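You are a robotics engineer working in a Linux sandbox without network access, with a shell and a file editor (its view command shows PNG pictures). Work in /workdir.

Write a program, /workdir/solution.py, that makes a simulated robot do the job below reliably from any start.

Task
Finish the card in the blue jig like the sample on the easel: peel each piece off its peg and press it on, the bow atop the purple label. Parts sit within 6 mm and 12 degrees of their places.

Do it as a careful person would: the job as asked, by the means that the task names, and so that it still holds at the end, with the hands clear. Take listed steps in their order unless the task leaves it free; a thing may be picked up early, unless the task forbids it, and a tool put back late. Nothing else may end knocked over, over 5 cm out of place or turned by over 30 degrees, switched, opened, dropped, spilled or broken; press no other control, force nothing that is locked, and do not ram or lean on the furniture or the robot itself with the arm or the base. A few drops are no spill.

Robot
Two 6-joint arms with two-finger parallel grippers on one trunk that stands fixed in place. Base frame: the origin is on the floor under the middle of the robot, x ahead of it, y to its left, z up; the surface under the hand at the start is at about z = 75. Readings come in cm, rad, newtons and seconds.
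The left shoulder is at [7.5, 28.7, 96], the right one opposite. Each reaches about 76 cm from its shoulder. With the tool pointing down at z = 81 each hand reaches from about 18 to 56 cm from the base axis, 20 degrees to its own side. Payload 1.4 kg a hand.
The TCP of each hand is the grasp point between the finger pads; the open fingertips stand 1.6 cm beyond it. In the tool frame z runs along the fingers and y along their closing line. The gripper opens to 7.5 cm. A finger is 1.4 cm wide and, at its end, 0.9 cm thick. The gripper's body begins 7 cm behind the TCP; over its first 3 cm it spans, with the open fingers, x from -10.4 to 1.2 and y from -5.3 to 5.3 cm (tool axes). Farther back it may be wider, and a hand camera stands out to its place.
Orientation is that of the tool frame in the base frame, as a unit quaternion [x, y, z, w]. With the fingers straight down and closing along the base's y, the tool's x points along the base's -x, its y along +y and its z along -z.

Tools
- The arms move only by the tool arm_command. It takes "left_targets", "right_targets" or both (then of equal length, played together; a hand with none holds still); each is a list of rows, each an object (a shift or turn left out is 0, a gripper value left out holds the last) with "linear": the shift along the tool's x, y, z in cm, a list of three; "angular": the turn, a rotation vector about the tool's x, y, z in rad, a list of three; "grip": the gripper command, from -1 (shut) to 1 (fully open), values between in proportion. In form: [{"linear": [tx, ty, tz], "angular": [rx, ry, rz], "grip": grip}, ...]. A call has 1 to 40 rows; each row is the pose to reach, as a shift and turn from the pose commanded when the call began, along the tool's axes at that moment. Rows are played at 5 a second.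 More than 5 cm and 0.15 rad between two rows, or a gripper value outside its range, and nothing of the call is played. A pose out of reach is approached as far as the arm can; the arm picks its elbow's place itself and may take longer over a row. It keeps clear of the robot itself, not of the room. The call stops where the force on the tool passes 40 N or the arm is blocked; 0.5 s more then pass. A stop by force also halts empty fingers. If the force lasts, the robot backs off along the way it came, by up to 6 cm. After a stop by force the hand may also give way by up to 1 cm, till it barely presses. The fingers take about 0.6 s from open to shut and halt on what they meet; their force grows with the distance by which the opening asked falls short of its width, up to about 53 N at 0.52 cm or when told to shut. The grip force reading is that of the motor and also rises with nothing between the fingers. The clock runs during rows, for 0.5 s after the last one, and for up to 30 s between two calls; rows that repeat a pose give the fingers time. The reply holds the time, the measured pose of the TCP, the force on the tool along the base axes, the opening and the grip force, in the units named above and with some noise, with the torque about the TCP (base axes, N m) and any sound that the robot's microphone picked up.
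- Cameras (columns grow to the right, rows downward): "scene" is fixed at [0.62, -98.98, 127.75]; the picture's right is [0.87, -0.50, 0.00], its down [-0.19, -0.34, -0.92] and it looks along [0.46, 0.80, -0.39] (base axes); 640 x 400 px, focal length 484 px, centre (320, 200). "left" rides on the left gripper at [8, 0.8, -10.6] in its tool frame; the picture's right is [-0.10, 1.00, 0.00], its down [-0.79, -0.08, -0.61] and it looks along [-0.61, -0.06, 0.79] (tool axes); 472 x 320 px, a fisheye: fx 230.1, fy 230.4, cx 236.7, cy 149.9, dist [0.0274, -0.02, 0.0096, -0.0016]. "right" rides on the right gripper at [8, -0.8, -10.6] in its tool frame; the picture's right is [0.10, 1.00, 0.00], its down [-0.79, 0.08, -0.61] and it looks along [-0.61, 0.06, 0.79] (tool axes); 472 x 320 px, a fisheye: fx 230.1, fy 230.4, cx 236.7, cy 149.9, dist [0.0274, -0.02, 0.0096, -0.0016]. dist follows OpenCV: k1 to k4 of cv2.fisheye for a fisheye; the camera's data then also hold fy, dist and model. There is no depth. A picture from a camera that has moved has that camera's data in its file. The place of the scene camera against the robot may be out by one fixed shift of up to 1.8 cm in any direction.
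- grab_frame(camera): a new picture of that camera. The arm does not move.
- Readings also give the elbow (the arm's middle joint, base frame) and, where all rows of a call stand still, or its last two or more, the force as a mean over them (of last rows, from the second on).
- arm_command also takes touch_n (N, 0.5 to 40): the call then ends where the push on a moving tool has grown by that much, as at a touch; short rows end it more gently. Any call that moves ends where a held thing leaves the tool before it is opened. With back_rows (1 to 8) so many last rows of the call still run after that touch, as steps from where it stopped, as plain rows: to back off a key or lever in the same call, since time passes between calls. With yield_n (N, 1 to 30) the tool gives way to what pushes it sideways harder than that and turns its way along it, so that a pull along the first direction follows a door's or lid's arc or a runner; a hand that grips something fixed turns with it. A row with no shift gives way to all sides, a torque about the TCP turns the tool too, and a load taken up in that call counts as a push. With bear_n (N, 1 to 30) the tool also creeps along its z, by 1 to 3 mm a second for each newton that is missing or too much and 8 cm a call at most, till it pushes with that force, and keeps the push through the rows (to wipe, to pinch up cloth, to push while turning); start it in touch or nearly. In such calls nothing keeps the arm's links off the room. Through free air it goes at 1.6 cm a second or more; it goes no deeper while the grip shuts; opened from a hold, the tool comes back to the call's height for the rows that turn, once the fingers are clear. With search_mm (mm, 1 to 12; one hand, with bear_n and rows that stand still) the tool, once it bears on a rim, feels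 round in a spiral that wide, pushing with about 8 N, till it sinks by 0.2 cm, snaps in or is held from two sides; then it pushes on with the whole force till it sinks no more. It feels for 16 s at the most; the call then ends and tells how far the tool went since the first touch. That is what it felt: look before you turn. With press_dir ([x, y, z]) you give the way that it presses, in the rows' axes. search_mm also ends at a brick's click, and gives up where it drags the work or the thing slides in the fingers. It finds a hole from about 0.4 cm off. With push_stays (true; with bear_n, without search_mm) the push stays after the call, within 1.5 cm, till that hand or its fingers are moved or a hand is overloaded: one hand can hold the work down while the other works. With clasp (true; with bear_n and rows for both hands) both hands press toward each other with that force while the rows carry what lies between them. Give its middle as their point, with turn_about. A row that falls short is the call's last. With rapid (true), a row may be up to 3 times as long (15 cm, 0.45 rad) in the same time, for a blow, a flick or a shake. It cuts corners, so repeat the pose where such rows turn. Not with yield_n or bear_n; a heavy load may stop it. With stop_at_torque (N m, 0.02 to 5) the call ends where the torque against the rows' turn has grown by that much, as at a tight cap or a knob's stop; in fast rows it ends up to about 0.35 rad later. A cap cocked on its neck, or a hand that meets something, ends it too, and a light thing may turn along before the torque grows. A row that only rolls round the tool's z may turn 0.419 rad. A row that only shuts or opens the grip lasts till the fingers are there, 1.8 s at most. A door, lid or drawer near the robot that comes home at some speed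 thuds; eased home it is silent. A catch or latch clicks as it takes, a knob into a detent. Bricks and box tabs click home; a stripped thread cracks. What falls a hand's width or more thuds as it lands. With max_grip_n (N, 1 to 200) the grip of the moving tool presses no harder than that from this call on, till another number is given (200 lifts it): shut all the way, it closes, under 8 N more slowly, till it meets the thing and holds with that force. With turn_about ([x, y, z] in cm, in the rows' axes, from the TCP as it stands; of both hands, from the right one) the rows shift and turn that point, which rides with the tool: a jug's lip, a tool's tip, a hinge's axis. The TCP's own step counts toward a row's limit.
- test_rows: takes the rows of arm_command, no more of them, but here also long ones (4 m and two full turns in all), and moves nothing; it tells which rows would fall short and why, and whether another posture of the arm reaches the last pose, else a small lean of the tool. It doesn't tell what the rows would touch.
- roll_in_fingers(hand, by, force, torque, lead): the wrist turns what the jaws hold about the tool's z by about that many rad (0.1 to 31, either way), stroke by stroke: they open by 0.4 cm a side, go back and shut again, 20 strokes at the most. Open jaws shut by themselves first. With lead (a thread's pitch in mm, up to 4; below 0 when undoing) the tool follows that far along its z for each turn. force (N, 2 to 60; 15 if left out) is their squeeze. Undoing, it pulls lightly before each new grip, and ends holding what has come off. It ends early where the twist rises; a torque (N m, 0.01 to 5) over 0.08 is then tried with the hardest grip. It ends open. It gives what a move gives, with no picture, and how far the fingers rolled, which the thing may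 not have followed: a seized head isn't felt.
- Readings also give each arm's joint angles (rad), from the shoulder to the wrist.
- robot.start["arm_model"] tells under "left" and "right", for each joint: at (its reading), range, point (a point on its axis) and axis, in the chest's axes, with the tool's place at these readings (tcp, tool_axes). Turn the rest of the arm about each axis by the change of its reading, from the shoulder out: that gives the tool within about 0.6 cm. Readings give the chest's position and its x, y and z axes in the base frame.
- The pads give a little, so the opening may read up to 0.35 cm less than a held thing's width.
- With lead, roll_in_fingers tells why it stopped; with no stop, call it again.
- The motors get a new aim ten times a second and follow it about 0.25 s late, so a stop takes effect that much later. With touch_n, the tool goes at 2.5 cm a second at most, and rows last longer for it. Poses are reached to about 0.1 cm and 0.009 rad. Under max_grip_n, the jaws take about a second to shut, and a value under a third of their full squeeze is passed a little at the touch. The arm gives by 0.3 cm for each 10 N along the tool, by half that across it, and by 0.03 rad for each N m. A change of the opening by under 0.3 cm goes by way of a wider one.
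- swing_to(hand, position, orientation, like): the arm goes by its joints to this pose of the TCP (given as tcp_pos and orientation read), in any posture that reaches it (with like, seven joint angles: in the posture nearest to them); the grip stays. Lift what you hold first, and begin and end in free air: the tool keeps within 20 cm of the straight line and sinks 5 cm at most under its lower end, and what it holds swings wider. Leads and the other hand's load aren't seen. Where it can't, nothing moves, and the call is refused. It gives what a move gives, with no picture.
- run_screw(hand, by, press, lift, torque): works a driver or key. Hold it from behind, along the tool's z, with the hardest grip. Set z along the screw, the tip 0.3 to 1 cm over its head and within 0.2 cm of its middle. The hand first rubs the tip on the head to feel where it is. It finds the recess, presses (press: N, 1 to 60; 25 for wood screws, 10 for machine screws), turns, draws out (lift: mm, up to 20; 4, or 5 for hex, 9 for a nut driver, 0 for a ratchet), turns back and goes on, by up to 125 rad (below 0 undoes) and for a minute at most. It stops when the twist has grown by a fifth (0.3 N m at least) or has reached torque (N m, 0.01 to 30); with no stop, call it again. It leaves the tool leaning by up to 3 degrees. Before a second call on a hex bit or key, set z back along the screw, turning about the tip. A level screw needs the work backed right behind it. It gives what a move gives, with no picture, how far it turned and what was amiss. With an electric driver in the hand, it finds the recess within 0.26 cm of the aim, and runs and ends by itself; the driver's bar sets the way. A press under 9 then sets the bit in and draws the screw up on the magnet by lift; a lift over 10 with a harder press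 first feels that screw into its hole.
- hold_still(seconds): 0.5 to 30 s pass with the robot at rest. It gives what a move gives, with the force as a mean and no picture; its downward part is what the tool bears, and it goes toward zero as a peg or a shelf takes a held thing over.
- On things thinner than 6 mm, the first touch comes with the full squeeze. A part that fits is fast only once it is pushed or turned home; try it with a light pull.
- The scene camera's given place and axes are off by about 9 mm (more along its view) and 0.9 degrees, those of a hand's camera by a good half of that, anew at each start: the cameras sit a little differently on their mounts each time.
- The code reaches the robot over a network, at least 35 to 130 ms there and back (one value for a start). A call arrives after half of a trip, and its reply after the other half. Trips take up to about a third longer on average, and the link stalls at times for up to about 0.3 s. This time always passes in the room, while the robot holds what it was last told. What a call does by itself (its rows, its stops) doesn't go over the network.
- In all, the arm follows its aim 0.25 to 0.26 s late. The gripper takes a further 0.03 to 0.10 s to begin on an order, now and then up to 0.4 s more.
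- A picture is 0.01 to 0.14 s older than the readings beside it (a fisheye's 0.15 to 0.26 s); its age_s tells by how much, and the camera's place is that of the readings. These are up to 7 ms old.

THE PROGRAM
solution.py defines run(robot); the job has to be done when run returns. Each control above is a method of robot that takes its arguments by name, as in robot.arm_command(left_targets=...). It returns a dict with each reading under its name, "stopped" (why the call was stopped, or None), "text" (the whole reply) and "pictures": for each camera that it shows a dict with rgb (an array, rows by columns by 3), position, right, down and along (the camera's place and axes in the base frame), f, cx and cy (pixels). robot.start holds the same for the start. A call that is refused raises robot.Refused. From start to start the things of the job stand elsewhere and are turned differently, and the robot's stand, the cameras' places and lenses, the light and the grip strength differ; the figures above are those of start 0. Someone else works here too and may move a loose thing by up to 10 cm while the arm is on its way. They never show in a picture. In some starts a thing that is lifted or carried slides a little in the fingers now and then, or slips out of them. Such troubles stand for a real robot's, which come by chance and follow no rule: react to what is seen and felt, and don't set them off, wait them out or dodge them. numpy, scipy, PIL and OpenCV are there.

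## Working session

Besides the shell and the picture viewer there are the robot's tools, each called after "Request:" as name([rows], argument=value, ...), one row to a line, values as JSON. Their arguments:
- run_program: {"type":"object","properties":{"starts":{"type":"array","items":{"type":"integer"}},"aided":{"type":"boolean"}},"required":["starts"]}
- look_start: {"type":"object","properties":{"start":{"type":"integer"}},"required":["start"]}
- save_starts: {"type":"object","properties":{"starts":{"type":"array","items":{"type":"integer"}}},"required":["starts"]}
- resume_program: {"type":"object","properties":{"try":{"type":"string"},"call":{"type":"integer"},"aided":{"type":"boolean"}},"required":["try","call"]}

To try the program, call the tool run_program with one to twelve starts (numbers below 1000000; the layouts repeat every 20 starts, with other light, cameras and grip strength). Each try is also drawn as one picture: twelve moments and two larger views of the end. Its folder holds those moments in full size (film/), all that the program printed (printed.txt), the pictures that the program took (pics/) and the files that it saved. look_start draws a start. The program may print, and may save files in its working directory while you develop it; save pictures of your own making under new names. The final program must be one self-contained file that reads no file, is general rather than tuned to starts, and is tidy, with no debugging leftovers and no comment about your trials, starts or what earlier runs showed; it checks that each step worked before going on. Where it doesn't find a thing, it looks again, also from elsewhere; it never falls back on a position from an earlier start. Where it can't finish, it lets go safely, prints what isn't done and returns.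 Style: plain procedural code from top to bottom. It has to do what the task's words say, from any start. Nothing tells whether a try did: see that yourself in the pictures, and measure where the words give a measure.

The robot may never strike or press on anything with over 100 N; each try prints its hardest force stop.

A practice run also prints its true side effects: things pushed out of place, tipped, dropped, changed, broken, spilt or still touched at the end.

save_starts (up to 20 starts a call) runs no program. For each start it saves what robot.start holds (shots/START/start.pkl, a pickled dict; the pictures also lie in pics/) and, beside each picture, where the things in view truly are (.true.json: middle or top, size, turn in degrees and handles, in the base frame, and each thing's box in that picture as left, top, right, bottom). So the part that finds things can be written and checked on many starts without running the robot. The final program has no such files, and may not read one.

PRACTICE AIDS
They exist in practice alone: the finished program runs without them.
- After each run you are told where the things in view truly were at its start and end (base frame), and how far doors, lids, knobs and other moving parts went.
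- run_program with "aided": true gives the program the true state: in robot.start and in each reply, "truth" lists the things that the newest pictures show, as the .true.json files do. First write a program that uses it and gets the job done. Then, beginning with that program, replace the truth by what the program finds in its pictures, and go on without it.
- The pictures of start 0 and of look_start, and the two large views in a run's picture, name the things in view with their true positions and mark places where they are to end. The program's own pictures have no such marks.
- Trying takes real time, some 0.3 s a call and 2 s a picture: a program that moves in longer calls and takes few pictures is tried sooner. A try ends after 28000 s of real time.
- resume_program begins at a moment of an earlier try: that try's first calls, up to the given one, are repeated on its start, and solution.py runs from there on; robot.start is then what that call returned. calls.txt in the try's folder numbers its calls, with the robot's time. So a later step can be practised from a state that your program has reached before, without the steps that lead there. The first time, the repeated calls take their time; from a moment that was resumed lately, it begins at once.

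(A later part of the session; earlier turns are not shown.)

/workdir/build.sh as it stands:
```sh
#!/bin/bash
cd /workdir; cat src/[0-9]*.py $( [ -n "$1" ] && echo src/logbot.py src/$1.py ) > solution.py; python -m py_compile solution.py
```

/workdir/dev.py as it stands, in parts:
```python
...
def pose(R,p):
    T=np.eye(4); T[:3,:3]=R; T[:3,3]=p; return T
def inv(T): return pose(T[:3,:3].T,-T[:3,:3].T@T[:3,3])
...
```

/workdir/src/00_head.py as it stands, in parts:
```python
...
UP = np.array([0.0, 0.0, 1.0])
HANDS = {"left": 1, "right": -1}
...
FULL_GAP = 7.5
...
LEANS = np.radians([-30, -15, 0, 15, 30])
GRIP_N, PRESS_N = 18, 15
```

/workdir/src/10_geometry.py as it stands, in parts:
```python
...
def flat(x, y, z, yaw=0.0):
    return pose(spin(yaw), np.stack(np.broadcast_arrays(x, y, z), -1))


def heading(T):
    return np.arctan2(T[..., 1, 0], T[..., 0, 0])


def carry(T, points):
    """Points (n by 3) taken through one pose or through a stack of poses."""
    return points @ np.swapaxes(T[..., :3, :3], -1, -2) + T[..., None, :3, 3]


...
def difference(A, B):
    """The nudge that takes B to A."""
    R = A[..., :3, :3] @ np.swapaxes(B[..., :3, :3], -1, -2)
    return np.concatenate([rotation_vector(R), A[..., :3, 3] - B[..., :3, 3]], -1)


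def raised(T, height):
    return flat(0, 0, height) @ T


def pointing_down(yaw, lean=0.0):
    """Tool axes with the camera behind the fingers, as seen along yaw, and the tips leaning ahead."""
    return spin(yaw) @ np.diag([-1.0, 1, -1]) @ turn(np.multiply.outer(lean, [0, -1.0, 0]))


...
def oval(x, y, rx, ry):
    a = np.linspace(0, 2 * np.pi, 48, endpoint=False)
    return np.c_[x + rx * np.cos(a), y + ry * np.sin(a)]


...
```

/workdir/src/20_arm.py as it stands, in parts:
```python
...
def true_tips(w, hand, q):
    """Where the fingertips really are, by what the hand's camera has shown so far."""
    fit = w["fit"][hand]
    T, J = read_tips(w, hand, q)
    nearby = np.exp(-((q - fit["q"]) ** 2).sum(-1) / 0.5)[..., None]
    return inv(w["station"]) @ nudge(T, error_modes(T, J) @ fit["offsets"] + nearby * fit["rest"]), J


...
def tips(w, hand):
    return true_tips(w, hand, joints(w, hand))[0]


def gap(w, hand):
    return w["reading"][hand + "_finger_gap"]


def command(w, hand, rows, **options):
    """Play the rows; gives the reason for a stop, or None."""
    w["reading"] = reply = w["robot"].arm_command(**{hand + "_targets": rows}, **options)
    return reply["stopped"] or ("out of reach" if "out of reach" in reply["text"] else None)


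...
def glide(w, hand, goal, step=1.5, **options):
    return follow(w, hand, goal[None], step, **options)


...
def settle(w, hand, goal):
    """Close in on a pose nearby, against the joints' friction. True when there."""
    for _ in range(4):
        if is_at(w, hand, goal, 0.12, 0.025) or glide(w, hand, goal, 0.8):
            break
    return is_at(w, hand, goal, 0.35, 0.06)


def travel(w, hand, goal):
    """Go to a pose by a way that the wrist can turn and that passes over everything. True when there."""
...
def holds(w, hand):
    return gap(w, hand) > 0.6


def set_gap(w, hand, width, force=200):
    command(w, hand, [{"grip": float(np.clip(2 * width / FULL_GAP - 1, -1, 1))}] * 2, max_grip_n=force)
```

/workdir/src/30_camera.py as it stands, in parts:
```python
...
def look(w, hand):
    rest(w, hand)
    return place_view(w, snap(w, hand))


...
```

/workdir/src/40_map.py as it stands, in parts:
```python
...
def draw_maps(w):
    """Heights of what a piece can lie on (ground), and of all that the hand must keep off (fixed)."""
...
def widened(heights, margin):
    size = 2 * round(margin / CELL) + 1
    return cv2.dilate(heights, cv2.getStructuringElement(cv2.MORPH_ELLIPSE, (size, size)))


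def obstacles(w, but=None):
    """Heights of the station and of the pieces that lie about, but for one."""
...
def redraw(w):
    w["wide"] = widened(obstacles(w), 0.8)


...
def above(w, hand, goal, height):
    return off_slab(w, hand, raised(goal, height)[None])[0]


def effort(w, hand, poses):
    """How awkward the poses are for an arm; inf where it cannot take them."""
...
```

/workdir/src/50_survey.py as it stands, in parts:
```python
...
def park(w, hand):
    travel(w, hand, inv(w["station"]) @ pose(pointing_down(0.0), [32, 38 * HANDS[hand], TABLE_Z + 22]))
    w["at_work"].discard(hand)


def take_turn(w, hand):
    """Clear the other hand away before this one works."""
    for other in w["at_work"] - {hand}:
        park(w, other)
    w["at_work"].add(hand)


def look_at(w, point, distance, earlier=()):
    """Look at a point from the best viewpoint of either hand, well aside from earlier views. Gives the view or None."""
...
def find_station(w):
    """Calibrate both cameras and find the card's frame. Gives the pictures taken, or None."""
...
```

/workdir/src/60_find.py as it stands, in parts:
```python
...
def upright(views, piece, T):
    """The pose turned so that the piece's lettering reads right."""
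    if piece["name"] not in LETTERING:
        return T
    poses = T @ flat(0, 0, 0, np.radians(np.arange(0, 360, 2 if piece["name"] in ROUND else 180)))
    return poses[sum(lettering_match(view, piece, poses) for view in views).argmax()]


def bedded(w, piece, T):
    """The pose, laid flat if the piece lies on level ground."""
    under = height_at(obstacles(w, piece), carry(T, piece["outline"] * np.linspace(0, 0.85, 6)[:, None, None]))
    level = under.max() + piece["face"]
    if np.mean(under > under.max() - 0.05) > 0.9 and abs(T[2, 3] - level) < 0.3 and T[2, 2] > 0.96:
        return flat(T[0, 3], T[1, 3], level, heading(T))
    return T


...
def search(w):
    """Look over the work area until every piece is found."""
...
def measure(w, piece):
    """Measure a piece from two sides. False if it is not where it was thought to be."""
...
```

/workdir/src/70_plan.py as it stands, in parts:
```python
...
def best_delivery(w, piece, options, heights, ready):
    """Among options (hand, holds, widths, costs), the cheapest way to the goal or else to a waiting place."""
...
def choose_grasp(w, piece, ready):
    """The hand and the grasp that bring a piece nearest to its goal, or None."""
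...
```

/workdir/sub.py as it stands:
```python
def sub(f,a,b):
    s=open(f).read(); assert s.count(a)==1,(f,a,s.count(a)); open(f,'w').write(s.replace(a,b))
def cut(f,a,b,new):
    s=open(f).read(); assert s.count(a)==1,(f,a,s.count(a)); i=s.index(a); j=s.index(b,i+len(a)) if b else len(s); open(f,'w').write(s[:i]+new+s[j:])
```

```bash
cd /workdir && python - <<'E'
from sub import *
cut('src/60_find.py','    if np.mean(under >','        return flat(T[0','''    if np.mean(under > under.max() - 0.05) > 0.5 and abs(T[2, 3] - level) < 0.16 and \\
            T[2, 2] > (0.94 if piece["name"] == "bow" else 0.993):
''')
E
cat > src/80_act.py <<'E'


# ---------------------------------------------------------------- taking, laying and pressing

def lift(w, hand, height, step=0.6):
    return glide(w, hand, above(w, hand, tips(w, hand), height), step)


def back_off(w, hand):
    """Rise clear of the work and open the hand."""
    lift(w, hand, 3.2)
    set_gap(w, hand, FULL_GAP)


def touch_down(w, hand, goal, beyond):
    """Sink to a pose, or up to so far beyond it, until the tool touches. Gives how far above the pose it rests."""
    for force in (4, 8):
        here = tips(w, hand)
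        stopped = glide(w, hand, raised(here, goal[2, 3] - beyond - here[2, 3]), 0.15, touch_n=force)
        height = tips(w, hand)[2, 3] - goal[2, 3]
        if not stopped or height < 0.15:
            break
    return height


def hover_over(w, hand, piece, grasp):
    """Come down over a piece in stages, aiming anew at each. Gives the grasp's pose, or None if the piece is not there."""
    goal = grasp["pose"]
    if not travel(w, hand, above(w, hand, goal, 3.2)):
        return None
    set_gap(w, hand, grasp["opening"])
    for height in (1.5, 0.8):
        view = look(w, hand)
        T, shown, match = fit_piece(w, [view], piece, piece["pose"], (0.005, 0.005, 0.2, 0.6, 0.6, 0.01))
        if match[0] < 0.75 or np.linalg.norm(T[:3, 3] - piece["pose"][:3, 3]) > 0.6:
            return None
        goal, piece["pose"] = T @ inv(piece["pose"]) @ goal, T
        glide(w, hand, above(w, hand, goal, height), 0.6)
    return goal if settle(w, hand, above(w, hand, goal, 0.7)) else None


def in_hand(w, hand, piece, held):
    """The held piece in the tool's axes, as the hand's camera sees it; None if it is gone."""
    if not holds(w, hand):
        return None
    view = look(w, hand)
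    T, shown, match = fit_piece(w, [view], piece, view["tips"] @ held, (0.03, 0.03, 0.3, 0.6, 0.6, 0.03), (0.5, 0.25, 0.12))
    if piece["name"] == "label":
        T = upright([view], piece, T)
    if match[0] > 0.7:
        held = inv(view["tips"]) @ T
    w["load"][hand] = carry(held, piece["outline"] * [[[1]], [[0.5]]] - piece["face"] * UP).reshape(-1, 3)
    return held


def pick(w, piece, grasp):
    """Grip a piece and lift it. Gives its pose in the tool's axes, or None."""
    hand = grasp["hand"]
    take_turn(w, hand)
    goal = hover_over(w, hand, piece, grasp)
    if goal is not None and touch_down(w, hand, goal, 0.5 if grasp["grounded"] else 0.1) < 0.3:
        set_gap(w, hand, 0, GRIP_N)
        if 0.4 * grasp["width"] < gap(w, hand) < grasp["width"] + 0.5:
            held = inv(tips(w, hand)) @ piece["pose"]
            lift(w, hand, 2.2, 0.4)
            held = in_hand(w, hand, piece, held)
            if held is not None:
                return held
        set_gap(w, hand, grasp["opening"])
    piece["failed"].append((hand, grasp["pose"]))
    back_off(w, hand)
    return None


def put_down(w, hand, piece, held, way):
    """Carry the piece to a place, set it down there and let go. False if it could not be brought there."""
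    heights, place = widened(obstacles(w, piece), 0.15), way["place"]

    def aim():
        if piece["name"] == "moon":
            turning = heading(way["place"] @ inv(way["held"])) - heading(way["place"] @ inv(held))
            return place @ flat(0, 0, 0, turning) @ inv(held)
        return place @ inv(held)

    way["held"] = held
    if not travel(w, hand, above(w, hand, aim(), way["fall"] + 2.0)):
        return False
    for height in (1.0, 0.55):
        held = in_hand(w, hand, piece, held)
        if held is None:
            return False
        glide(w, hand, above(w, hand, aim(), way["fall"] + height), 0.5)
    if not settle(w, hand, above(w, hand, aim(), way["fall"] + 0.5)):
        return False
    touch_down(w, hand, raised(aim(), way["fall"]), 0.35)
    lift(w, hand, 0.15 + 0.2 * (way["fall"] > 0.25))
    set_gap(w, hand, gap(w, hand) + 0.8)
    piece["pose"] = raised(tips(w, hand) @ held, -way["fall"])
    return True


def move_piece(w, piece, ready):
    """Take a piece to its goal if it is ready for it and in reach, or else to a waiting place."""
    grasp = choose_grasp(w, piece, ready)
    if grasp is None:
        return
    held, hand = pick(w, piece, grasp), grasp["hand"]
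    if held is None:
        return
    origin, piece["pose"] = piece["pose"], None
    redraw(w)
    heights = widened(obstacles(w), 0.15)
    option = (hand, held[None], np.array([gap(w, hand) + 0.1]), np.zeros(1))
    ways = [best_delivery(w, piece, [option], heights, ready), {"place": origin, "fall": 0.0}]
    if not any(way and holds(w, hand) and put_down(w, hand, piece, held, way) for way in ways) and holds(w, hand):
        touch_down(w, hand, raised(tips(w, hand), -tips(w, hand)[2, 3]), 0)
        set_gap(w, hand, gap(w, hand) + 0.8)
    w["load"].pop(hand, None)
    back_off(w, hand)
    redraw(w)


def misplacement(piece):
    """How far a piece is from its goal: cm and degrees."""
    miss = difference(piece["pose"], piece["goal"])
    return np.linalg.norm(miss[3:]), np.degrees(np.linalg.norm(miss[:2 if piece["name"] == "moon" else 3]))


def press(w, piece):
    """Press a piece on with the shut fingertips. True if they bore on it."""
    top = piece["pose"][:3, 3] + (piece["thick"] - piece["face"]) * UP
    yaw, lean = (a.ravel() for a in np.meshgrid(np.radians(np.arange(0, 360, 15)), LEANS[1:-1]))
    R = pointing_down(yaw, lean)
    poses = pose(R, top - 0.45 * np.clip(lean / 0.35, -1, 1)[:, None] * R[:, :, 0])
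    costs = {hand: effort(w, hand, poses) + 4 * np.abs(lean) + 2 * (hand not in w["at_work"]) for hand in HANDS}
    hand = min(HANDS, key=lambda hand: costs[hand].min())
    goal = poses[costs[hand].argmin()]
    take_turn(w, hand)
    if not travel(w, hand, above(w, hand, goal, 2.5)):
        return False
    look(w, hand)
    set_gap(w, hand, 0.1, 10)
    glide(w, hand, raised(goal, 1.0), 0.6)
    bore = settle(w, hand, raised(goal, 0.6)) and touch_down(w, hand, goal, 0.5) < 0.3
    if bore:
        down = tips(w, hand)[:3, :3].T @ -UP
        bore = not command(w, hand, [{}] * 20, bear_n=PRESS_N, press_dir=down.tolist())
    back_off(w, hand)
    return bore


def in_the_way(piece, other):
    """Whether the other piece lies on the piece's goal or within a finger's width of it."""
    goal = carry(piece["goal"], piece["outline"])[:, None, :2] + oval(0, 0, 1.2, 1.2)
    outline = carry(other["pose"], other["outline"])[:, :2]
    return cv2.intersectConvexConvex(cv2.convexHull(np.float32(goal).reshape(-1, 2)), np.float32(outline))[0] > 0


def next_piece(w):
    """The piece to work on, and whether its goal is ready for it."""
    pieces = w["pieces"]
    loose = [p for p in pieces.values() if not p["pressed"] and p["pose"] is not None and p["tries"] < TRIES]
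    for piece in loose:
        if all(pieces[name]["pressed"] for name in piece["base"]):
            blocking = [p for p in loose if p is not piece and in_the_way(piece, p)]
            if not blocking or misplacement(piece)[0] < 0.5:
                return piece, True
            first = blocking[0]
            return first, not first["base"] and not any(p is not first and in_the_way(first, p) for p in loose)
    return None, False


def check_card(w):
    """Look the pressed pieces over again; those out of place are to be done anew. True if all are in place."""
    views = []
    for _ in range(2):
        views += filter(None, [look_at(w, np.array([0, 0.5, 1.2]), 21, views)])
    for piece in w["pieces"].values():
        if piece["pressed"] and views:
            T, shown, match = fit_piece(w, views, piece, piece["pose"], (0.01, 0.01, 0.3, 1, 1, 0.1))
            piece["pose"] = upright(views, piece, T)
            distance, angle = misplacement(piece)
            if match.max() < 0.6:
                piece["pose"] = None
            piece["pressed"] = match.max() > 0.6 and distance < 0.5 and angle < 10
    return all(piece["pressed"] for piece in w["pieces"].values())


def finish_card(w):
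    searches = 0
    while True:
        if any(piece["pose"] is None for piece in w["pieces"].values()) and searches < 6:
            searches += 1
            search(w)
        piece, ready = next_piece(w)
        if piece is None:
            if check_card(w) or (next_piece(w)[0] is None and searches >= 6):
                return
            searches += next_piece(w)[0] is None
            continue
        piece["tries"] += 1
        if not measure(w, piece):
            continue
        distance, angle = misplacement(piece)
        slack = 1 if piece["tries"] < 6 else 1.5
        if ready and distance < 0.3 * slack and angle < 6 * slack:
            piece["pressed"] = press(w, piece)
        else:
            move_piece(w, piece, ready)


def run(robot):
    w = new_world(robot)
    if find_station(w):
        draw_maps(w)
        redraw(w)
        finish_card(w)
        for hand in sorted(w["at_work"]):
            park(w, hand)
    left = [name for name, piece in w["pieces"].items() if not piece["pressed"]]
    print("Not done: " + ", ".join(left) if left else "All six pieces are pressed on in their places.")
E
sed -i 's/^GRIP_N, PRESS_N = 18, 15/GRIP_N, PRESS_N = 18, 15\nTRIES = 12/' src/00_head.py
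cat > src/logbot.py <<'E'

import pickle, sys, time, functools, traceback
NAMES={'moon':'moon sticker','label':'round label sticker','pumpkin':'pumpkin sticker','bat':'bat sticker','banner':'banner sticker','bow':'ribbon bow'}
np.set_printoptions(precision=2,suppress=True,linewidth=220)
def say(*a):
    with open('log.txt','a') as f: print(*a,file=f)
def show(T):
    if T is None: return 'None'
    return '(%.2f %.2f %.2f y%.0f t%.0f)'%(*T[:3,3],np.degrees(heading(T)),np.degrees(np.arccos(min(1,abs(T[2,2])))))
class LogBot:
    def __init__(s,robot):
        s.r=robot; s.truth={}; s.n=0; s.upd(robot.start); s.w=None
    def upd(s,r):
        for t in r.get('truth') or []: s.truth[t['name']]=t
    def true(s,n):
        t=s.truth.get(NAMES[n]); c=s.truth.get('bare black card')
        if not t or not c: return ''
        p=np.array(t['centre'])-c['centre']
        return 'true(%.1f %.1f %.1f y%.0f t%.0f)'%(-p[1],p[0],t['centre'][2]-75,(t['yaw']+270)%360-180,t['tilt'])
    def __getattr__(s,k): return getattr(s.r,k)
    def grab_frame(s,**k):
        r=s.r.grab_frame(**k); s.n+=1; s.upd(r); return r
    def hold_still(s,**k):
        r=s.r.hold_still(**k); s.n+=1; return r
    def arm_command(s,**k):
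        r=s.r.arm_command(**k); s.n+=1; s.upd(r); h='left' if 'left_targets' in k else 'right'; rows=k[h+'_targets']
        extra=[l for l in r['text'].split('\n') if l and not l.startswith(('left_','right_','t:','chest','left joints','right joints','truth'))]
        q=np.array(r[h+'_joint angles']); T=true_tips(s.w,h,q)[0] if s.w else np.eye(4)
        say('    #%d'%s.n,h[0],'n%d'%len(rows),np.array(rows[-1].get('linear',[])),*['%s=%s'%(a[:5],b) for a,b in k.items() if 'targets' not in a and 'dir' not in a],'->',show(T),'F',np.round(r.get(h+'_mean force',r[h+'_contact_force'])).astype(int),'gap',r[h+'_finger_gap'],r[h+'_gripper_force'],(r['stopped'] or '')[:40],str(extra)[:200] if extra else '')
        return r
def wrap(name,before=None,after=None):
    f=globals()[name]
    def g(*a,**k):
        if before: before(*a,**k)
        r=f(*a,**k)
        if after: after(r,*a,**k)
        return r
    globals()[name]=g
VIEWS=[]
def _view(v,w,*a):
    v['n']=w['robot'].n
    say('   look #%d'%v['n'],v['hand'][0],'agree %d/%d'%(v['agree'],v['enough']),show(v['tips']),'rest',w['fit'][v['hand']]['rest']*[57,57,57,1,1,1])
    VIEWS.append({k:(x.astype(np.uint8) if k=='free' else x) for k,x in v.items() if k not in('image','maps')})
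_new=new_world
def new_world(robot):
    global WORLD
    bot=LogBot(robot); WORLD=w=_new(bot); bot.w=w; return w
wrap('look',None,_view)
wrap('find_station',None,lambda r,w:say('STATION',show(w['station']),r and [v['agree'] for v in r]))
wrap('search',lambda w:say('SEARCH',[n for n,p in w['pieces'].items() if p['pose'] is None]),lambda r,w:[say('  found',n,show(p['pose']),w['robot'].true(n)) for n,p in w['pieces'].items() if not p['pressed']])
wrap('measure',None,lambda r,w,p:say('MEASURE',p['name'],'try',p['tries'],r,show(p['pose']),w['robot'].true(p['name']),'miss %.2f %.0f'%misplacement(p) if r else '','#%d'%w['robot'].n))
wrap('choose_grasp',None,lambda g,w,p,ready:say('GRASP',p['name'],'ready',ready,g and '%s cost %.1f final %d fall %.2f w %.1f/%.1f gr %d lean %d %s'%(g['hand'],g['cost'],g['final'],g['fall'],g['width'],g['opening'],g['grounded'],np.degrees(np.arcsin(-g['pose'][2,0])),show(g['pose']))))
wrap('hover_over',None,lambda r,w,h,p,g:say('  hover',show(r),show(p['pose']),w['robot'].true(p['name'])))
wrap('touch_down',None,lambda r,*a:say('  touch %.2f'%r))
wrap('in_hand',None,lambda r,w,h,p,held:say('  held',show(held),'->',show(r),'gap',gap(w,h),'at',show(None if r is None else tips(w,h)@r),w['robot'].true(p['name'])))
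wrap('pick',None,lambda r,w,p,g:say('PICK',p['name'],'ok' if r is not None else 'FAILED','#%d'%w['robot'].n))
wrap('put_down',lambda w,h,p,held,way:say('  put to',show(way['place']),'fall %.2f'%way['fall']),lambda r,w,h,p,*a:say('PUT',p['name'],'ok' if r else 'FAILED',show(p['pose']),'#%d'%w['robot'].n))
wrap('press',None,lambda r,w,p:say('PRESS',p['name'],r,'#%d'%w['robot'].n))
wrap('travel',None,lambda r,w,h,g:r or say('  TRAVEL FAILED',h,show(g)))
wrap('check_card',None,lambda r,w:[say('CHECK',n,p['pressed'],show(p['pose']),w['robot'].true(n)) for n,p in w['pieces'].items()])
_fit=fit_piece
def fit_piece(w,views,piece,prior,spread,*a):
    r=_fit(w,views,piece,prior,spread,*a)
    if spread[0]<0.1: say('   fit',piece['name'],show(r[0]),r[1],r[2])
    return r
_run=run
def run(robot):
    t0=time.time()
    try: _run(robot)
    except BaseException: say('CRASH',traceback.format_exc()); raise
    finally:
        w=WORLD; say('END calls',w['robot'].n,'t',w['reading']['t'],'real %.0f'%(time.time()-t0))
        pickle.dump(dict(views=VIEWS,**{k:w[k] for k in ('station','mount','fit')},start={k:v for k,v in robot.start.items() if k!='pictures'}),open('views.pkl','wb'))
E
echo > src/dev.py; ./build.sh dev
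```

```text
(no output)
```

Request:
run_program(starts=[2], aided=true)

```text
start 2: the program ran to its end; ended at 850 s after 465 calls; force stops 0; side effects: none; picture: runs/019_start2/film.png
truly, at the start (base frame, cm): moon sticker middle [44.8, 19.1, 76.0], turned -88.0 degrees; round label sticker middle [27.9, -3.0, 75.7], turned -57.0 degrees; pumpkin sticker middle [37.4, -1.1, 75.8], turned 16.0 degrees; bat sticker middle [30.5, 16.1, 75.7], turned -144.0 degrees; banner sticker middle [28.0, -9.6, 75.2], turned -170.0 degrees; ribbon bow middle [29.7, 10.5, 76.0], turned 22.0 degrees; bare black card middle [36.5, 26.0, 75.7], turned -90.0 degrees; glue stick cap middle [55.0, 24.5, 82.8], turned 90.0 degrees; sample easel middle [42.4, 41.5, 82.5], turned -91.0 degrees; glue stick middle [55.0, 24.5, 79.0], turned 90.0 degrees; punch lever middle [62.8, 6.5, 80.4], turned to -0.0 degrees (shut 0.0, open 17.0); circle punch middle [63.0, 6.5, 77.3], turned 90.0 degrees; purple card strip middle [67.0, 15.5, 75.0], turned 93.0 degrees
truly, at the end (base frame, cm): moon sticker middle [39.8, 25.8, 76.0], turned 8.0 degrees; round label sticker middle [39.4, 25.6, 76.4], turned -90.0 degrees; pumpkin sticker middle [33.3, 28.8, 76.0], turned -89.0 degrees; bat sticker middle [34.5, 24.0, 76.0], turned -92.0 degrees; banner sticker middle [31.8, 24.1, 76.0], turned -90.0 degrees; ribbon bow middle [40.4, 25.5, 77.0], turned -90.0 degrees; sample easel middle [43.9, 42.6, 82.5], turned -78.0 degrees; bare black card middle [36.4, 26.0, 75.7], turned -90.0 degrees; glue stick cap middle [55.0, 24.5, 82.8], turned 90.0 degrees; glue stick middle [55.0, 24.5, 79.0], turned 90.0 degrees; bare acrylic block middle [69.9, -42.1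, 75.9], turned 130.0 degrees; tablet middle [66.5, -22.4, 75.8], turned 90.0 degrees
truly, parts that move: punch lever turns from 0 (shut) to 17 (open) degrees: -0 at the start, -0 to -0 on the way, -0 at the end; tablet power key slides from 0 (shut) to 2 (open) mm: -0 at the start, -0 to -0 on the way, -0 at the end; steel roller turns from -10 (shut) to 1100 (open) degrees: 0 at the start, 0 to 0 on the way, 0 at the end
All six pieces are pressed on in their places.
```

View /workdir/runs/019_start2/film.png

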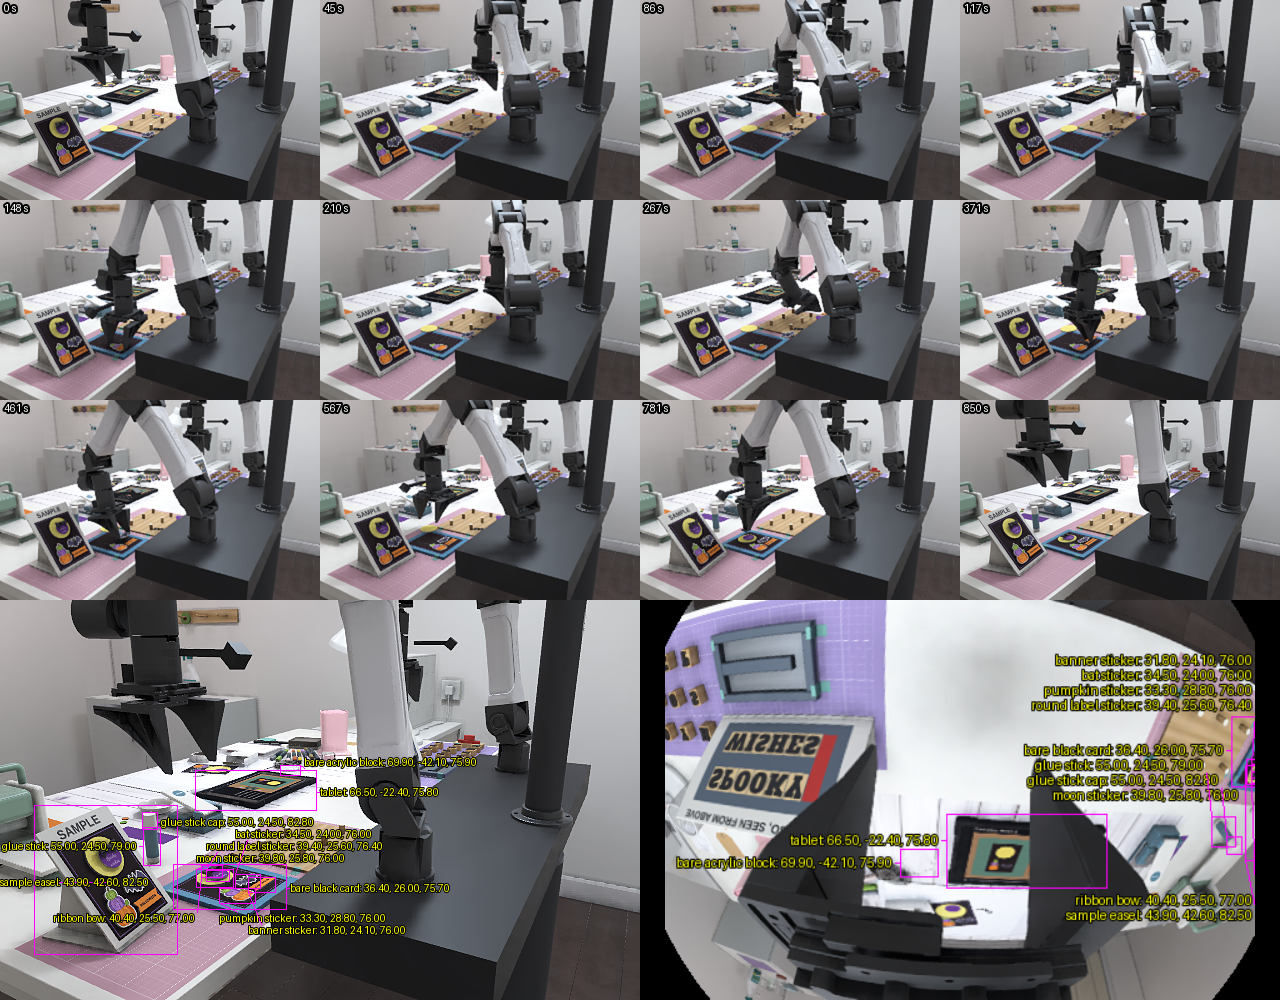

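```bash
cd /workdir && head -c 11000 runs/019_start2/log.txt; tail -8 runs/019_start2/log.txt
```

```text
    #1 l n5 [ -0.77 -14.07  -0.8 ] -> (36.89 12.09 95.75 y151 t0) F [ 6 -4  2] gap 7.5 0.0  
    #4 l n5 [ 8.3  11.28 -0.27] -> (35.01 25.97 96.05 y146 t0) F [4 0 1] gap 7.5 0.0  
    #7 r n9 [-7.87 29.16 -1.34] -> (37.05 -11.89 96.19 y-151 t0) F [-7 -3 -3] gap 7.48 0.1  
    #10 r n5 [  8.55 -11.39   0.14] -> (35.07 -26.11 95.92 y-146 t0) F [5 1 2] gap 7.48 0.2  
STATION (36.51 26.15 74.61 y-90 t0) [460, 348, 425, 450, 533, 379]
SEARCH ['pumpkin', 'banner', 'bat', 'moon', 'label', 'bow']
    #13 r n8 [ 9.21 -8.57 -1.42] -> (64.28 -4.21 22.28 y-89 t0) F [ 0  0 -1] gap 7.48 0.0  
    #14 l n13 [-17.99 -11.5    9.81] -> (20.08 7.17 11.49 y-120 t15) F [ 1 -1  0] gap 7.5 0.0  
   look #16 l agree 211/93 (20.05 6.93 11.51 y-120 t15) rest [ 0.12  0.02  0.01 -0.09  0.02  0.02]
    #17 l n17 [  1.67 -17.12  -0.73] -> (33.27 -4.07 11.56 y-60 t0) F [-6  7 -1] gap 7.5 0.2  
   look #19 l agree 483/244 (33.15 -4.08 11.35 y-60 t1) rest [ 0.04 -0.15 -0.01 -0.    0.04 -0.11]
    #20 l n16 [-17.24  25.25   1.16] -> (2.43 0.09 10.53 y-60 t15) F [-5  0  0] gap 7.5 0.1  
   look #22 l agree 449/211 (2.52 0.42 10.49 y-60 t15) rest [-0.16 -0.41  0.04  0.11 -0.06 -0.03]
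  found pumpkin (27.32 0.90 0.64 y106 t2) true(27.1 0.9 0.8 y106 t0)
  found banner (35.20 -8.41 0.69 y-74 t12) true(35.6 -8.5 0.2 y-80 t0)
  found bat (9.84 -5.96 0.88 y-55 t16) true(9.9 -6.0 0.7 y-54 t15)
  found moon (6.92 8.55 0.63 y-0 t1) true(6.9 8.3 1.0 y2 t0)
  found label (28.98 -8.64 0.73 y32 t21) true(29.0 -8.6 0.7 y33 t15)
  found bow (15.22 -6.80 0.61 y107 t9) true(15.5 -6.8 1.0 y112 t0)
    #23 l n13 [  5.66 -23.09   6.79] -> (26.86 4.01 5.78 y-61 t1) F [-6  5  0] gap 7.5 0.0  
   look #25 l agree 367/180 (26.89 3.89 5.73 y-61 t0) rest [ 0.03  0.07 -0.11 -0.07 -0.03 -0.03]
    #26 l n17 [ 3.27 -0.54 -0.68] -> (29.19 0.87 6.91 y-149 t15) F [ 2 -2 -1] gap 7.5 0.1  
   look #28 l agree 183/82 (29.06 0.86 6.87 y-149 t14) rest [ 0.38 -0.09  0.07  0.    0.07 -0.03]
MEASURE pumpkin try 1 True (27.10 0.87 1.00 y106 t0) true(27.1 0.9 0.8 y106 t0) miss 30.03 106 #28
GRASP pumpkin ready True left cost 0.9 final 1 fall 0.00 w 5.8/7.1 gr 1 lean 0 (27.08 0.87 0.65 y-74 t0)
    #29 l n15 [2.39 0.54 2.37] -> (26.98 0.59 3.69 y-75 t0) F [ 0 -1  0] gap 7.5 0.0  
    #30 l n2 [] max_g=200 -> (26.86 0.60 3.58 y-75 t0) F [ 3 -3 -1] gap 7.09 0.0  
   look #32 l agree 327/164 (26.90 0.60 3.62 y-75 t0) rest [-0.03 -0.1  -0.18 -0.01 -0.03  0.03]
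   fit pumpkin (27.11 0.86 1.00 y105 t0) [1.] [0.95]
    #33 l n4 [-0.26 -0.27  1.46] -> (27.21 0.95 2.47 y-75 t0) F [-4  3  0] gap 7.09 0.0  
   look #35 l agree 302/152 (27.11 0.99 2.44 y-75 t0) rest [ 0.05 -0.05 -0.18  0.02  0.07 -0.01]
   fit pumpkin (27.11 0.86 1.00 y106 t0) [1.] [0.96]
    #36 l n3 [0.1  0.03 0.99] -> (27.11 0.92 1.24 y-75 t0) F [-7  6  1] gap 7.09 0.1  
    #37 l n2 [ 0.06  0.04 -0.1 ] -> (27.10 0.88 1.23 y-74 t0) F [ 2 -2 -1] gap 7.09 0.7  
    #38 l n2 [ 0.02  0.01 -0.12] -> (27.08 0.86 1.23 y-74 t0) F [ 0  1 -1] gap 7.09 0.1  
    #39 l n2 [ 0.   -0.01 -0.12] -> (27.10 0.90 1.52 y-74 t0) F [ 4 -3 -1] gap 7.09 0.0  
    #40 l n2 [ 0.03 -0.    0.16] -> (27.08 0.86 1.43 y-74 t0) F [-3  4  1] gap 7.09 0.1  
  hover (27.10 0.86 0.65 y-74 t0) (27.11 0.86 1.00 y106 t0) true(27.1 0.9 0.8 y106 t0)
    #41 l n10 [-0.03 -0.02  1.28] touch=4 -> (27.13 0.78 1.26 y-74 t0) F [ 0  0 -1] gap 7.09 0.2 stopped in row 3 (left hand): the force  ["stopped in row 3 (left hand): the force on the tool changed by as much as was asked; the commanded pose now lies on the row's line, as far along as the tool got"]
    #42 l n9 [-0.03 -0.02  1.11] touch=8 -> (27.11 0.90 0.89 y-74 t0) F [-2  1 -1] gap 7.09 0.0 stopped in row 6 (left hand): the force  ["stopped in row 6 (left hand): the force on the tool changed by as much as was asked; the commanded pose now lies on the row's line, as far along as the tool got"]
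  touch 0.24
    #43 l n2 [] max_g=18 -> (29.86 1.98 1.11 y-74 t7) F [ 2 -5 -1] gap 0.82 17.5  
    #44 l n2 [] max_g=200 -> (27.31 0.96 0.87 y-74 t0) F [ 2 -3 -1] gap 7.17 0.1  
    #45 l n7 [ 0.08  0.04 -3.19] -> (27.19 0.84 3.97 y-74 t0) F [ 1 -2 -2] gap 7.17 0.0  
    #46 l n2 [] max_g=200 -> (27.07 0.86 3.94 y-74 t0) F [ 4 -3 -1] gap 7.48 0.1  
PICK pumpkin FAILED #46
    #47 l n5 [-3.04 -0.   -2.24] -> (26.43 4.05 6.22 y-60 t0) F [-1  1  0] gap 7.48 0.0  
   look #49 l agree 388/188 (26.48 3.99 6.20 y-60 t0) rest [ 0.05  0.07 -0.01 -0.04  0.01 -0.02]
    #50 l n11 [ 5.5  -1.67 -0.34] -> (30.04 0.16 6.57 y-30 t15) F [ 3 -3 -1] gap 7.48 0.1  
   look #52 l agree 419/213 (30.03 0.19 6.57 y-30 t14) rest [-0.32 -0.01  0.15  0.01  0.01 -0.  ]
MEASURE pumpkin try 2 True (30.99 -1.61 1.00 y31 t0) true(31.0 -1.6 0.8 y31 t0) miss 33.69 31 #52
GRASP pumpkin ready True left cost 0.5 final 1 fall 0.00 w 5.8/7.1 gr 1 lean 0 (30.98 -1.59 0.60 y-149 t0)
    #53 l n24 [1.62 0.12 2.34] -> (30.99 -1.64 3.94 y-149 t0) F [0 0 0] gap 7.48 0.0  
    #54 l n2 [] max_g=200 -> (30.96 -1.59 3.95 y-149 t0) F [ 1 -1  0] gap 7.15 0.1  
   look #56 l agree 154/73 (30.93 -1.36 3.90 y-149 t1) rest [ 0.26 -0.14  0.15  0.15  0.03 -0.06]
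   fit pumpkin (31.00 -1.63 1.00 y31 t0) [1.] [0.95]
    #57 l n5 [ 0.02 -0.24  1.8 ] -> (30.98 -1.60 2.12 y-149 t0) F [-2  2  0] gap 7.15 0.0  
   look #59 l agree 140/67 (31.00 -1.64 2.16 y-149 t0) rest [ 0.31 -0.2   0.12  0.08  0.02 -0.02]
   fit pumpkin (30.99 -1.64 1.00 y31 t0) [1.] [0.95]
    #60 l n3 [-0.01  0.03  0.75] -> (31.15 -1.63 1.49 y-150 t0) F [-4  4  1] gap 7.15 0.1  
    #61 l n2 [0.14 0.09 0.19] -> (30.88 -1.61 1.31 y-149 t0) F [ 2 -3  0] gap 7.15 0.0  
  hover (30.98 -1.62 0.60 y-149 t0) (30.99 -1.64 1.00 y31 t0) true(31.0 -1.6 0.8 y31 t0)
    #62 l n10 [-0.03  0.02  1.2 ] touch=4 -> (30.88 -1.59 0.67 y-149 t0) F [0 0 1] gap 7.17 0.1 stopped in row 8 (left hand): the force  ["stopped in row 8 (left hand): the force on the tool changed by as much as was asked; the commanded pose now lies on the row's line, as far along as the tool got"]
  touch 0.07
    #63 l n2 [] max_g=18 -> (30.84 -1.62 0.67 y-149 t0) F [ 1 -1  1] gap 5.82 15.0  
    #64 l n7 [ 0.06 -0.04 -2.2 ] -> (30.89 -1.70 2.61 y-149 t0) F [ 1  0 -2] gap 5.82 15.0  
   look #66 l agree 138/71 (30.95 -1.78 2.54 y-149 t0) rest [ 0.27 -0.15 -0.05  0.   -0.04 -0.09]
   fit pumpkin (31.02 -1.73 2.87 y30 t0) [0.96] [0.94]
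  held (-0.11 -0.09 -0.33 y-180 t0) -> (-0.08 0.01 -0.33 y-179 t0) gap 5.82 at (31.02 -1.73 2.87 y30 t0) true(31.1 -1.7 2.7 y31 t0)
PICK pumpkin ok #66
  put to (-2.66 -3.16 1.20 y0 t0) fall 0.00
    #67 l n17 [30.43 13.1   0.53] -> (-2.74 -3.15 2.97 y-179 t0) F [ 2  0 -1] gap 5.82 14.5  
   look #69 l agree 195/112 (-2.49 -3.19 2.94 y-179 t0) rest [ 0.03 -0.41  0.15  0.02 -0.21  0.03]
   fit pumpkin (-2.42 -3.19 3.28 y0 t1) [0.96] [0.94]
  held (-0.08 0.01 -0.33 y-179 t0) -> (-0.08 0.01 -0.33 y-179 t1) gap 5.82 at (-2.42 -3.19 3.28 y0 t1) true(-2.4 -3.2 3.1 y1 t1)
    #70 l n4 [0.24 0.04 1.07] -> (-2.70 -3.10 1.94 y-180 t0) F [ 1 -1 -1] gap 5.82 14.9  
   look #72 l agree 191/106 (-2.63 -3.15 1.95 y-180 t0) rest [ 0.07 -0.29 -0.04 -0.02 -0.22  0.03]
   fit pumpkin (-2.55 -3.15 2.29 y-0 t0) [0.96] [0.94]
  held (-0.08 0.01 -0.33 y-179 t1) -> (-0.08 0.00 -0.34 y-180 t1) gap 5.82 at (-2.55 -3.15 2.29 y-0 t0) true(-2.5 -3.2 2.2 y0 t1)
    #73 l n3 [ 0.12 -0.    0.53] -> (-2.71 -3.09 1.50 y-180 t0) F [-1 -1  1] gap 5.82 14.6  
    #74 l n2 [ 0.03 -0.07  0.14] -> (-2.81 -3.24 1.33 y-180 t1) F [-2 -1  0] gap 5.82 15.4  
    #75 l n7 [0.01 0.03 0.81] touch=4 -> (-2.82 -3.12 0.80 y-179 t1) F [-1 -2  1] gap 5.82 15.4 stopped in row 6 (left hand): the force  ["stopped in row 6 (left hand): the force on the tool changed by as much as was asked; the commanded pose now lies on the row's line, as far along as the tool got"]
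  touch -0.07
    #76 l n2 [-0.   -0.   -0.15] -> (-2.88 -3.12 0.85 y-179 t1) F [ 1 -1 -2] gap 5.82 14.7  
    #77 l n2 [] max_g=200 -> (-2.82 -3.11 0.90 y-180 t1) F [ 1 -1 -1] gap 6.63 0.0  
PUT pumpkin ok (-2.74 -3.10 1.24 y0 t0) #77
    #78 l n7 [-0.05 -0.09 -3.18] -> (-2.82 -3.10 4.08 y-180 t1) F [ 0 -1 -2] gap 6.63 0.0  
    #79 l n2 [] max_g=200 -> (-2.83 -3.12 4.13 y-180 t1) F [ 0  0 -2] gap 7.51 0.1  
    #80 l n8 [-6.03 -0.37  0.09] -> (2.66 -4.09 4.15 y180 t29) F [-3  2  1] gap 7.51 0.1  
   look #82 l agree 253/120 (2.65 -3.96 4.09 y-180 t29) rest [-0.17 -0.47  0.23  0.09 -0.03 -0.04]
    #83 l n10 [ 5.23 -0.7  -0.27] -> (-1.20 -4.16 7.12 y-179 t15) F [4 0 0] gap 7.51 0.0  
   look #85 l agree 382/209 (-0.96 -4.25 7.14 y-180 t14) rest [ 0.14 -0.25 -0.13 -0.06 -0.17  0.02]
MEASURE pumpkin try 3 True (-2.76 -3.11 1.20 y1 t0) true(-2.7 -3.1 1.0 y1 t0) miss 0.11 1 #85
    #86 l n19 [2.32 0.71 2.7 ] -> (-2.61 -3.08 3.67 y-90 t0) F [-2  0  2] gap 7.51 0.1  
   look #88 l agree 345/188 (-2.38 -3.09 3.75 y-91 t1) rest [-0.33 -0.29 -0.18  0.   -0.2   0.08]
    #89 l n2 [] max_g=10 -> (-2.45 -3.09 3.71 y-91 t1) F [0 0 0] gap 0.04 0.0  
    #90 l n4 [-0.    0.3   1.49] -> (-2.70 -3.02 2.37 y-90 t0) F [0 0 2] gap 0.04 0.1  
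    #91 l n2 [0.07 0.05 0.57] -> (-2.85 -3.10 1.72 y-90 t0) F [0 0 1] gap 0.04 0.1  
    #92 l n2 [ 0.   -0.09 -0.08] -> (-2.79 -3.10 1.72 y-90 t0) F [-1  0  0] gap 0.04 0.1  
    #93 l n8 [-0.03 -0.01  1.01] touch=4 -> (-2.85 -3.02 1.66 y-90 t0) F [-3 -2  1] gap 0.04 0.0 stopped in row 3 (left hand): the force  ["stopped in row 3 (left hand): the force on the tool changed by as much as was asked; the commanded pose now lies on the row's line, as far along as the tool got"]
    #94 l n8 [-0.03 -0.01  0.95] touch=8 -> (-2.86 -3.16 1.18 y-90 t0) F [-3  0  1] gap 0.04 0.1 stopped in row 7 (left hand): the force  ["stopped in row 7 (left hand): the force on the tool changed by as much as was asked; the commanded pose now lies on the row's line, as far along as the tool got"]
  touch -0.02
    #95 l n20 [] bear_=15 -> (-2.87 -3.16 1.09 y-90 t1) F [ 2 -1 17] gap 0.04 0.2  
    #96 l n7 [ 0.14 -0.01 -3.19] -> (-2.83 -3.17 3.56 y-90 t0) F [ 0  1 -3] gap 0.04 0.0  
    #97 l n2 [] max_g=200 -> (-2.86 -3.14 3.69 y-90 t0) F [1 0 0] gap 7.47 0.0  
PRESS pumpkin True #97
    #98 l n18 [ -2.04 -36.33  -1.17] -> (33.80 -4.08 4.56 y-60 t15) F [-3  3  2] gap 7.47 0.1  
   look #100 l agree 244/122 (33.75 -4.01 4.45 y-60 t14) rest [ 0.05 -0.22 -0.06  0.04  0.07 -0.1 ]
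    #101 l n9 [ 3.78 -0.09 -0.19] -> (35.16 -6.76 6.05 y-45 t15) F [ 2 -4 -1] gap 7.47 0.0  
   look #103 l agree 331/189 (34.97 -6.70 5.99 y-45 t15) rest [-0.47 -0.38 -0.14 -0.06  0.13 -0.09]
MEASURE banner try 1 True (35.57 -8.49 0.40 y-80 t0) true(35.6 -8.5 0.2 y-80 t0) miss 33.74 80 #103
GRASP banner ready True left cost 0.7 final 1 fall 0.00 w 1.6/2.9 gr 1 lean 0 (35.57 -8.49 0.00 y-80 t0)
    #104 l n10 [1.83 0.64 2.39] -> (35.56 -8.66 3.20 y-80 t0) F [-1  2  0] gap 7.47 0.1  
    #105 l n2 [] max_g=200 -> (35.61 -8.69 3.11 y-80 t0) F [-2  3  0] gap 2.9 0.0  
   look #107 l agree 291/172 (35.52 -8.58 2.95 y-80 t1) rest [ 0.34 -0.19  0.04  0.08  0.12 -0.18]
   fit banner (35.57 -8.54 0.40 y-80 t0) [1.] [0.99]
    #108 l n4 [-0.07 -0.07  1.46] CHECK pumpkin True (-2.80 -3.14 1.20 y1 t0) true(-2.8 -3.1 1.0 y1 t0)
CHECK banner True (1.85 -4.71 1.24 y-0 t0) true(1.9 -4.6 1.0 y0 t0)
CHECK bat True (2.01 -1.96 1.10 y-2 t8) true(2.0 -1.9 1.0 y-2 t0)
CHECK moon True (0.16 3.29 1.16 y-0 t0) true(0.2 3.4 1.0 y98 t0)
CHECK label True (0.39 2.88 1.44 y1 t2) true(0.4 3.0 1.4 y0 t0)
CHECK bow True (0.48 3.95 1.75 y-0 t0) true(0.5 4.0 2.0 y0 t0)
    #465 l n18 [  5.6   -7.95 -14.56] -> (-11.74 -4.41 22.44 y-90 t0) F [-3 -1 -2] gap 7.47 0.0  
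END calls 465 t 850.1 real 643
```

```bash
cd /workdir && grep -E "^[A-Z]|TRAVEL|touch " runs/019_start2/log.txt | cut -c1-170; sed -n 1,3p runs/019_start2/calls.txt | cut -c1-200; awk '{print}' runs/019_start2/calls.txt | grep -E " (26[0-9]|2[7-9][0-9]|3[0-7][0-9])\.[0-9] s" | sed -n '1p;$p' | cut -c1-120
```

```text
STATION (36.51 26.15 74.61 y-90 t0) [460, 348, 425, 450, 533, 379]
SEARCH ['pumpkin', 'banner', 'bat', 'moon', 'label', 'bow']
MEASURE pumpkin try 1 True (27.10 0.87 1.00 y106 t0) true(27.1 0.9 0.8 y106 t0) miss 30.03 106 #28
GRASP pumpkin ready True left cost 0.9 final 1 fall 0.00 w 5.8/7.1 gr 1 lean 0 (27.08 0.87 0.65 y-74 t0)
  touch 0.24
PICK pumpkin FAILED #46
MEASURE pumpkin try 2 True (30.99 -1.61 1.00 y31 t0) true(31.0 -1.6 0.8 y31 t0) miss 33.69 31 #52
GRASP pumpkin ready True left cost 0.5 final 1 fall 0.00 w 5.8/7.1 gr 1 lean 0 (30.98 -1.59 0.60 y-149 t0)
  touch 0.07
PICK pumpkin ok #66
  touch -0.07
PUT pumpkin ok (-2.74 -3.10 1.24 y0 t0) #77
MEASURE pumpkin try 3 True (-2.76 -3.11 1.20 y1 t0) true(-2.7 -3.1 1.0 y1 t0) miss 0.11 1 #85
  touch -0.02
PRESS pumpkin True #97
MEASURE banner try 1 True (35.57 -8.49 0.40 y-80 t0) true(35.6 -8.5 0.2 y-80 t0) miss 33.74 80 #103
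GRASP banner ready True left cost 0.7 final 1 fall 0.00 w 1.6/2.9 gr 1 lean 0 (35.57 -8.49 0.00 y-80 t0)
  touch 0.64
PICK banner FAILED #115
MEASURE banner try 2 True (35.55 -8.47 0.40 y-80 t0) true(35.6 -8.5 0.2 y-80 t0) miss 33.71 80 #121
GRASP banner ready True left cost 1.8 final 1 fall 0.00 w 1.6/2.9 gr 1 lean 0 (35.55 -8.47 0.00 y100 t0)
  touch 0.63
PICK banner FAILED #134
MEASURE banner try 3 True (35.56 -8.49 0.40 y-80 t0) true(35.6 -8.5 0.2 y-80 t0) miss 33.73 80 #141
GRASP banner ready True left cost 2.0 final 1 fall 0.40 w 5.0/6.3 gr 1 lean 0 (35.56 -8.49 0.00 y-170 t0)
  touch 0.43
PICK banner FAILED #157
MEASURE banner try 4 True (35.55 -8.47 0.40 y-80 t0) true(35.6 -8.5 0.2 y-80 t0) miss 33.72 80 #163
GRASP banner ready True left cost 2.1 final 1 fall 0.00 w 1.6/2.9 gr 1 lean -14 (35.81 -9.98 0.16 y-80 t15)
  touch 0.48
PICK banner FAILED #175
MEASURE banner try 5 True (35.57 -8.48 0.40 y-80 t0) true(35.6 -8.5 0.2 y-80 t0) miss 33.74 80 #181
GRASP banner ready True left cost 2.1 final 1 fall 0.00 w 1.6/2.9 gr 1 lean 14 (35.31 -6.98 0.16 y-80 t15)
  touch -0.04
PICK banner ok #198
  touch 0.07
PUT banner ok (1.96 -4.81 1.38 y0 t0) #208
MEASURE banner try 6 True (1.88 -4.69 1.20 y0 t0) true(1.9 -4.7 1.0 y0 t0) miss 0.22 0 #216
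  touch -0.02
PRESS banner True #227
MEASURE bat try 1 True (9.89 -5.97 0.84 y-54 t13) true(9.9 -6.0 0.7 y-54 t15) miss 8.85 55 #233
GRASP bat ready True left cost 2.2 final 1 fall 0.38 w 4.8/6.1 gr 1 lean 0 (9.90 -6.02 0.46 y-144 t7)
  touch 0.00
PICK bat ok #248
  touch -0.18
PUT bat ok (2.05 -1.81 1.20 y0 t0) #259
MEASURE bat try 2 True (2.00 -1.95 1.07 y-2 t8) true(2.0 -2.0 1.0 y-2 t0) miss 0.15 9 #267
GRASP bat ready True None
MEASURE bat try 3 True (2.00 -1.94 1.04 y-2 t8) true(2.0 -2.0 1.0 y-2 t0) miss 0.17 8 #273
GRASP bat ready True None
MEASURE bat try 4 True (1.99 -1.95 1.05 y-2 t7) true(2.0 -2.0 1.0 y-2 t0) miss 0.16 8 #279
GRASP bat ready True None
MEASURE bat try 5 True (2.00 -1.93 1.03 y-2 t8) true(2.0 -2.0 1.0 y-2 t0) miss 0.18 8 #285
GRASP bat ready True None
MEASURE bat try 6 True (2.00 -1.95 1.07 y-2 t8) true(2.0 -2.0 1.0 y-2 t0) miss 0.15 8 #291
  touch 0.15
PRESS bat True #302
MEASURE moon try 1 True (6.85 8.30 1.13 y1 t1) true(6.9 8.3 1.0 y2 t0) miss 8.42 1 #308
GRASP moon ready True left cost 0.6 final 1 fall 0.00 w 5.9/7.2 gr 1 lean 0 (6.86 8.30 0.76 y-179 t1)
  touch 0.05
PICK moon ok #322
  touch -0.13
PUT moon ok (0.10 3.28 1.29 y111 t0) #332
SEARCH ['label']
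MEASURE moon try 2 True (0.17 3.32 1.20 y-1 t0) true(0.2 3.3 1.0 y98 t0) miss 0.13 0 #346
  touch -0.02
PRESS moon True #357
MEASURE label try 1 True (28.99 -8.62 0.82 y32 t16) true(29.0 -8.6 0.7 y33 t15) miss 30.69 36 #363
GRASP label ready True left cost 1.1 final 1 fall 0.15 w 3.6/4.9 gr 1 lean 0 (28.99 -8.51 0.43 y-116 t8)
  touch 0.14
PICK label ok #377
  touch 0.08
PUT label ok (0.48 2.93 1.87 y0 t0) #387
MEASURE label try 2 True (0.39 2.92 1.40 y1 t2) true(0.4 2.9 1.4 y0 t0) miss 0.26 2 #395
  touch 0.18
PRESS label True #406
MEASURE bow try 1 True (15.49 -6.83 0.88 y111 t0) true(15.5 -6.8 1.0 y112 t0) miss 18.37 111 #412
GRASP bow ready True left cost 0.3 final 1 fall 0.00 w 2.0/3.3 gr 1 lean 0 (15.49 -6.83 0.60 y-69 t0)
  touch 0.04
PICK bow ok #429
  touch -0.02
PUT bow ok (0.48 3.87 1.96 y0 t0) #439
MEASURE bow try 2 True (0.46 3.93 1.74 y0 t0) true(0.6 3.9 2.0 y0 t0) miss 0.20 0 #447
  touch 0.18
PRESS bow True #458
CHECK pumpkin True (-2.80 -3.14 1.20 y1 t0) true(-2.8 -3.1 1.0 y1 t0)
CHECK banner True (1.85 -4.71 1.24 y-0 t0) true(1.9 -4.6 1.0 y0 t0)
CHECK bat True (2.01 -1.96 1.10 y-2 t8) true(2.0 -1.9 1.0 y-2 t0)
CHECK moon True (0.16 3.29 1.16 y-0 t0) true(0.2 3.4 1.0 y98 t0)
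CHECK label True (0.39 2.88 1.44 y1 t2) true(0.4 3.0 1.4 y0 t0)
CHECK bow True (0.48 3.95 1.75 y-0 t0) true(0.5 4.0 2.0 y0 t0)
END calls 465 t 850.1 real 643
1 1.9 s arm_command
2 3.0 s hold_still
3 3.1 s grab_frame
135 263.8 s arm_command
208 378.4 s arm_command
```

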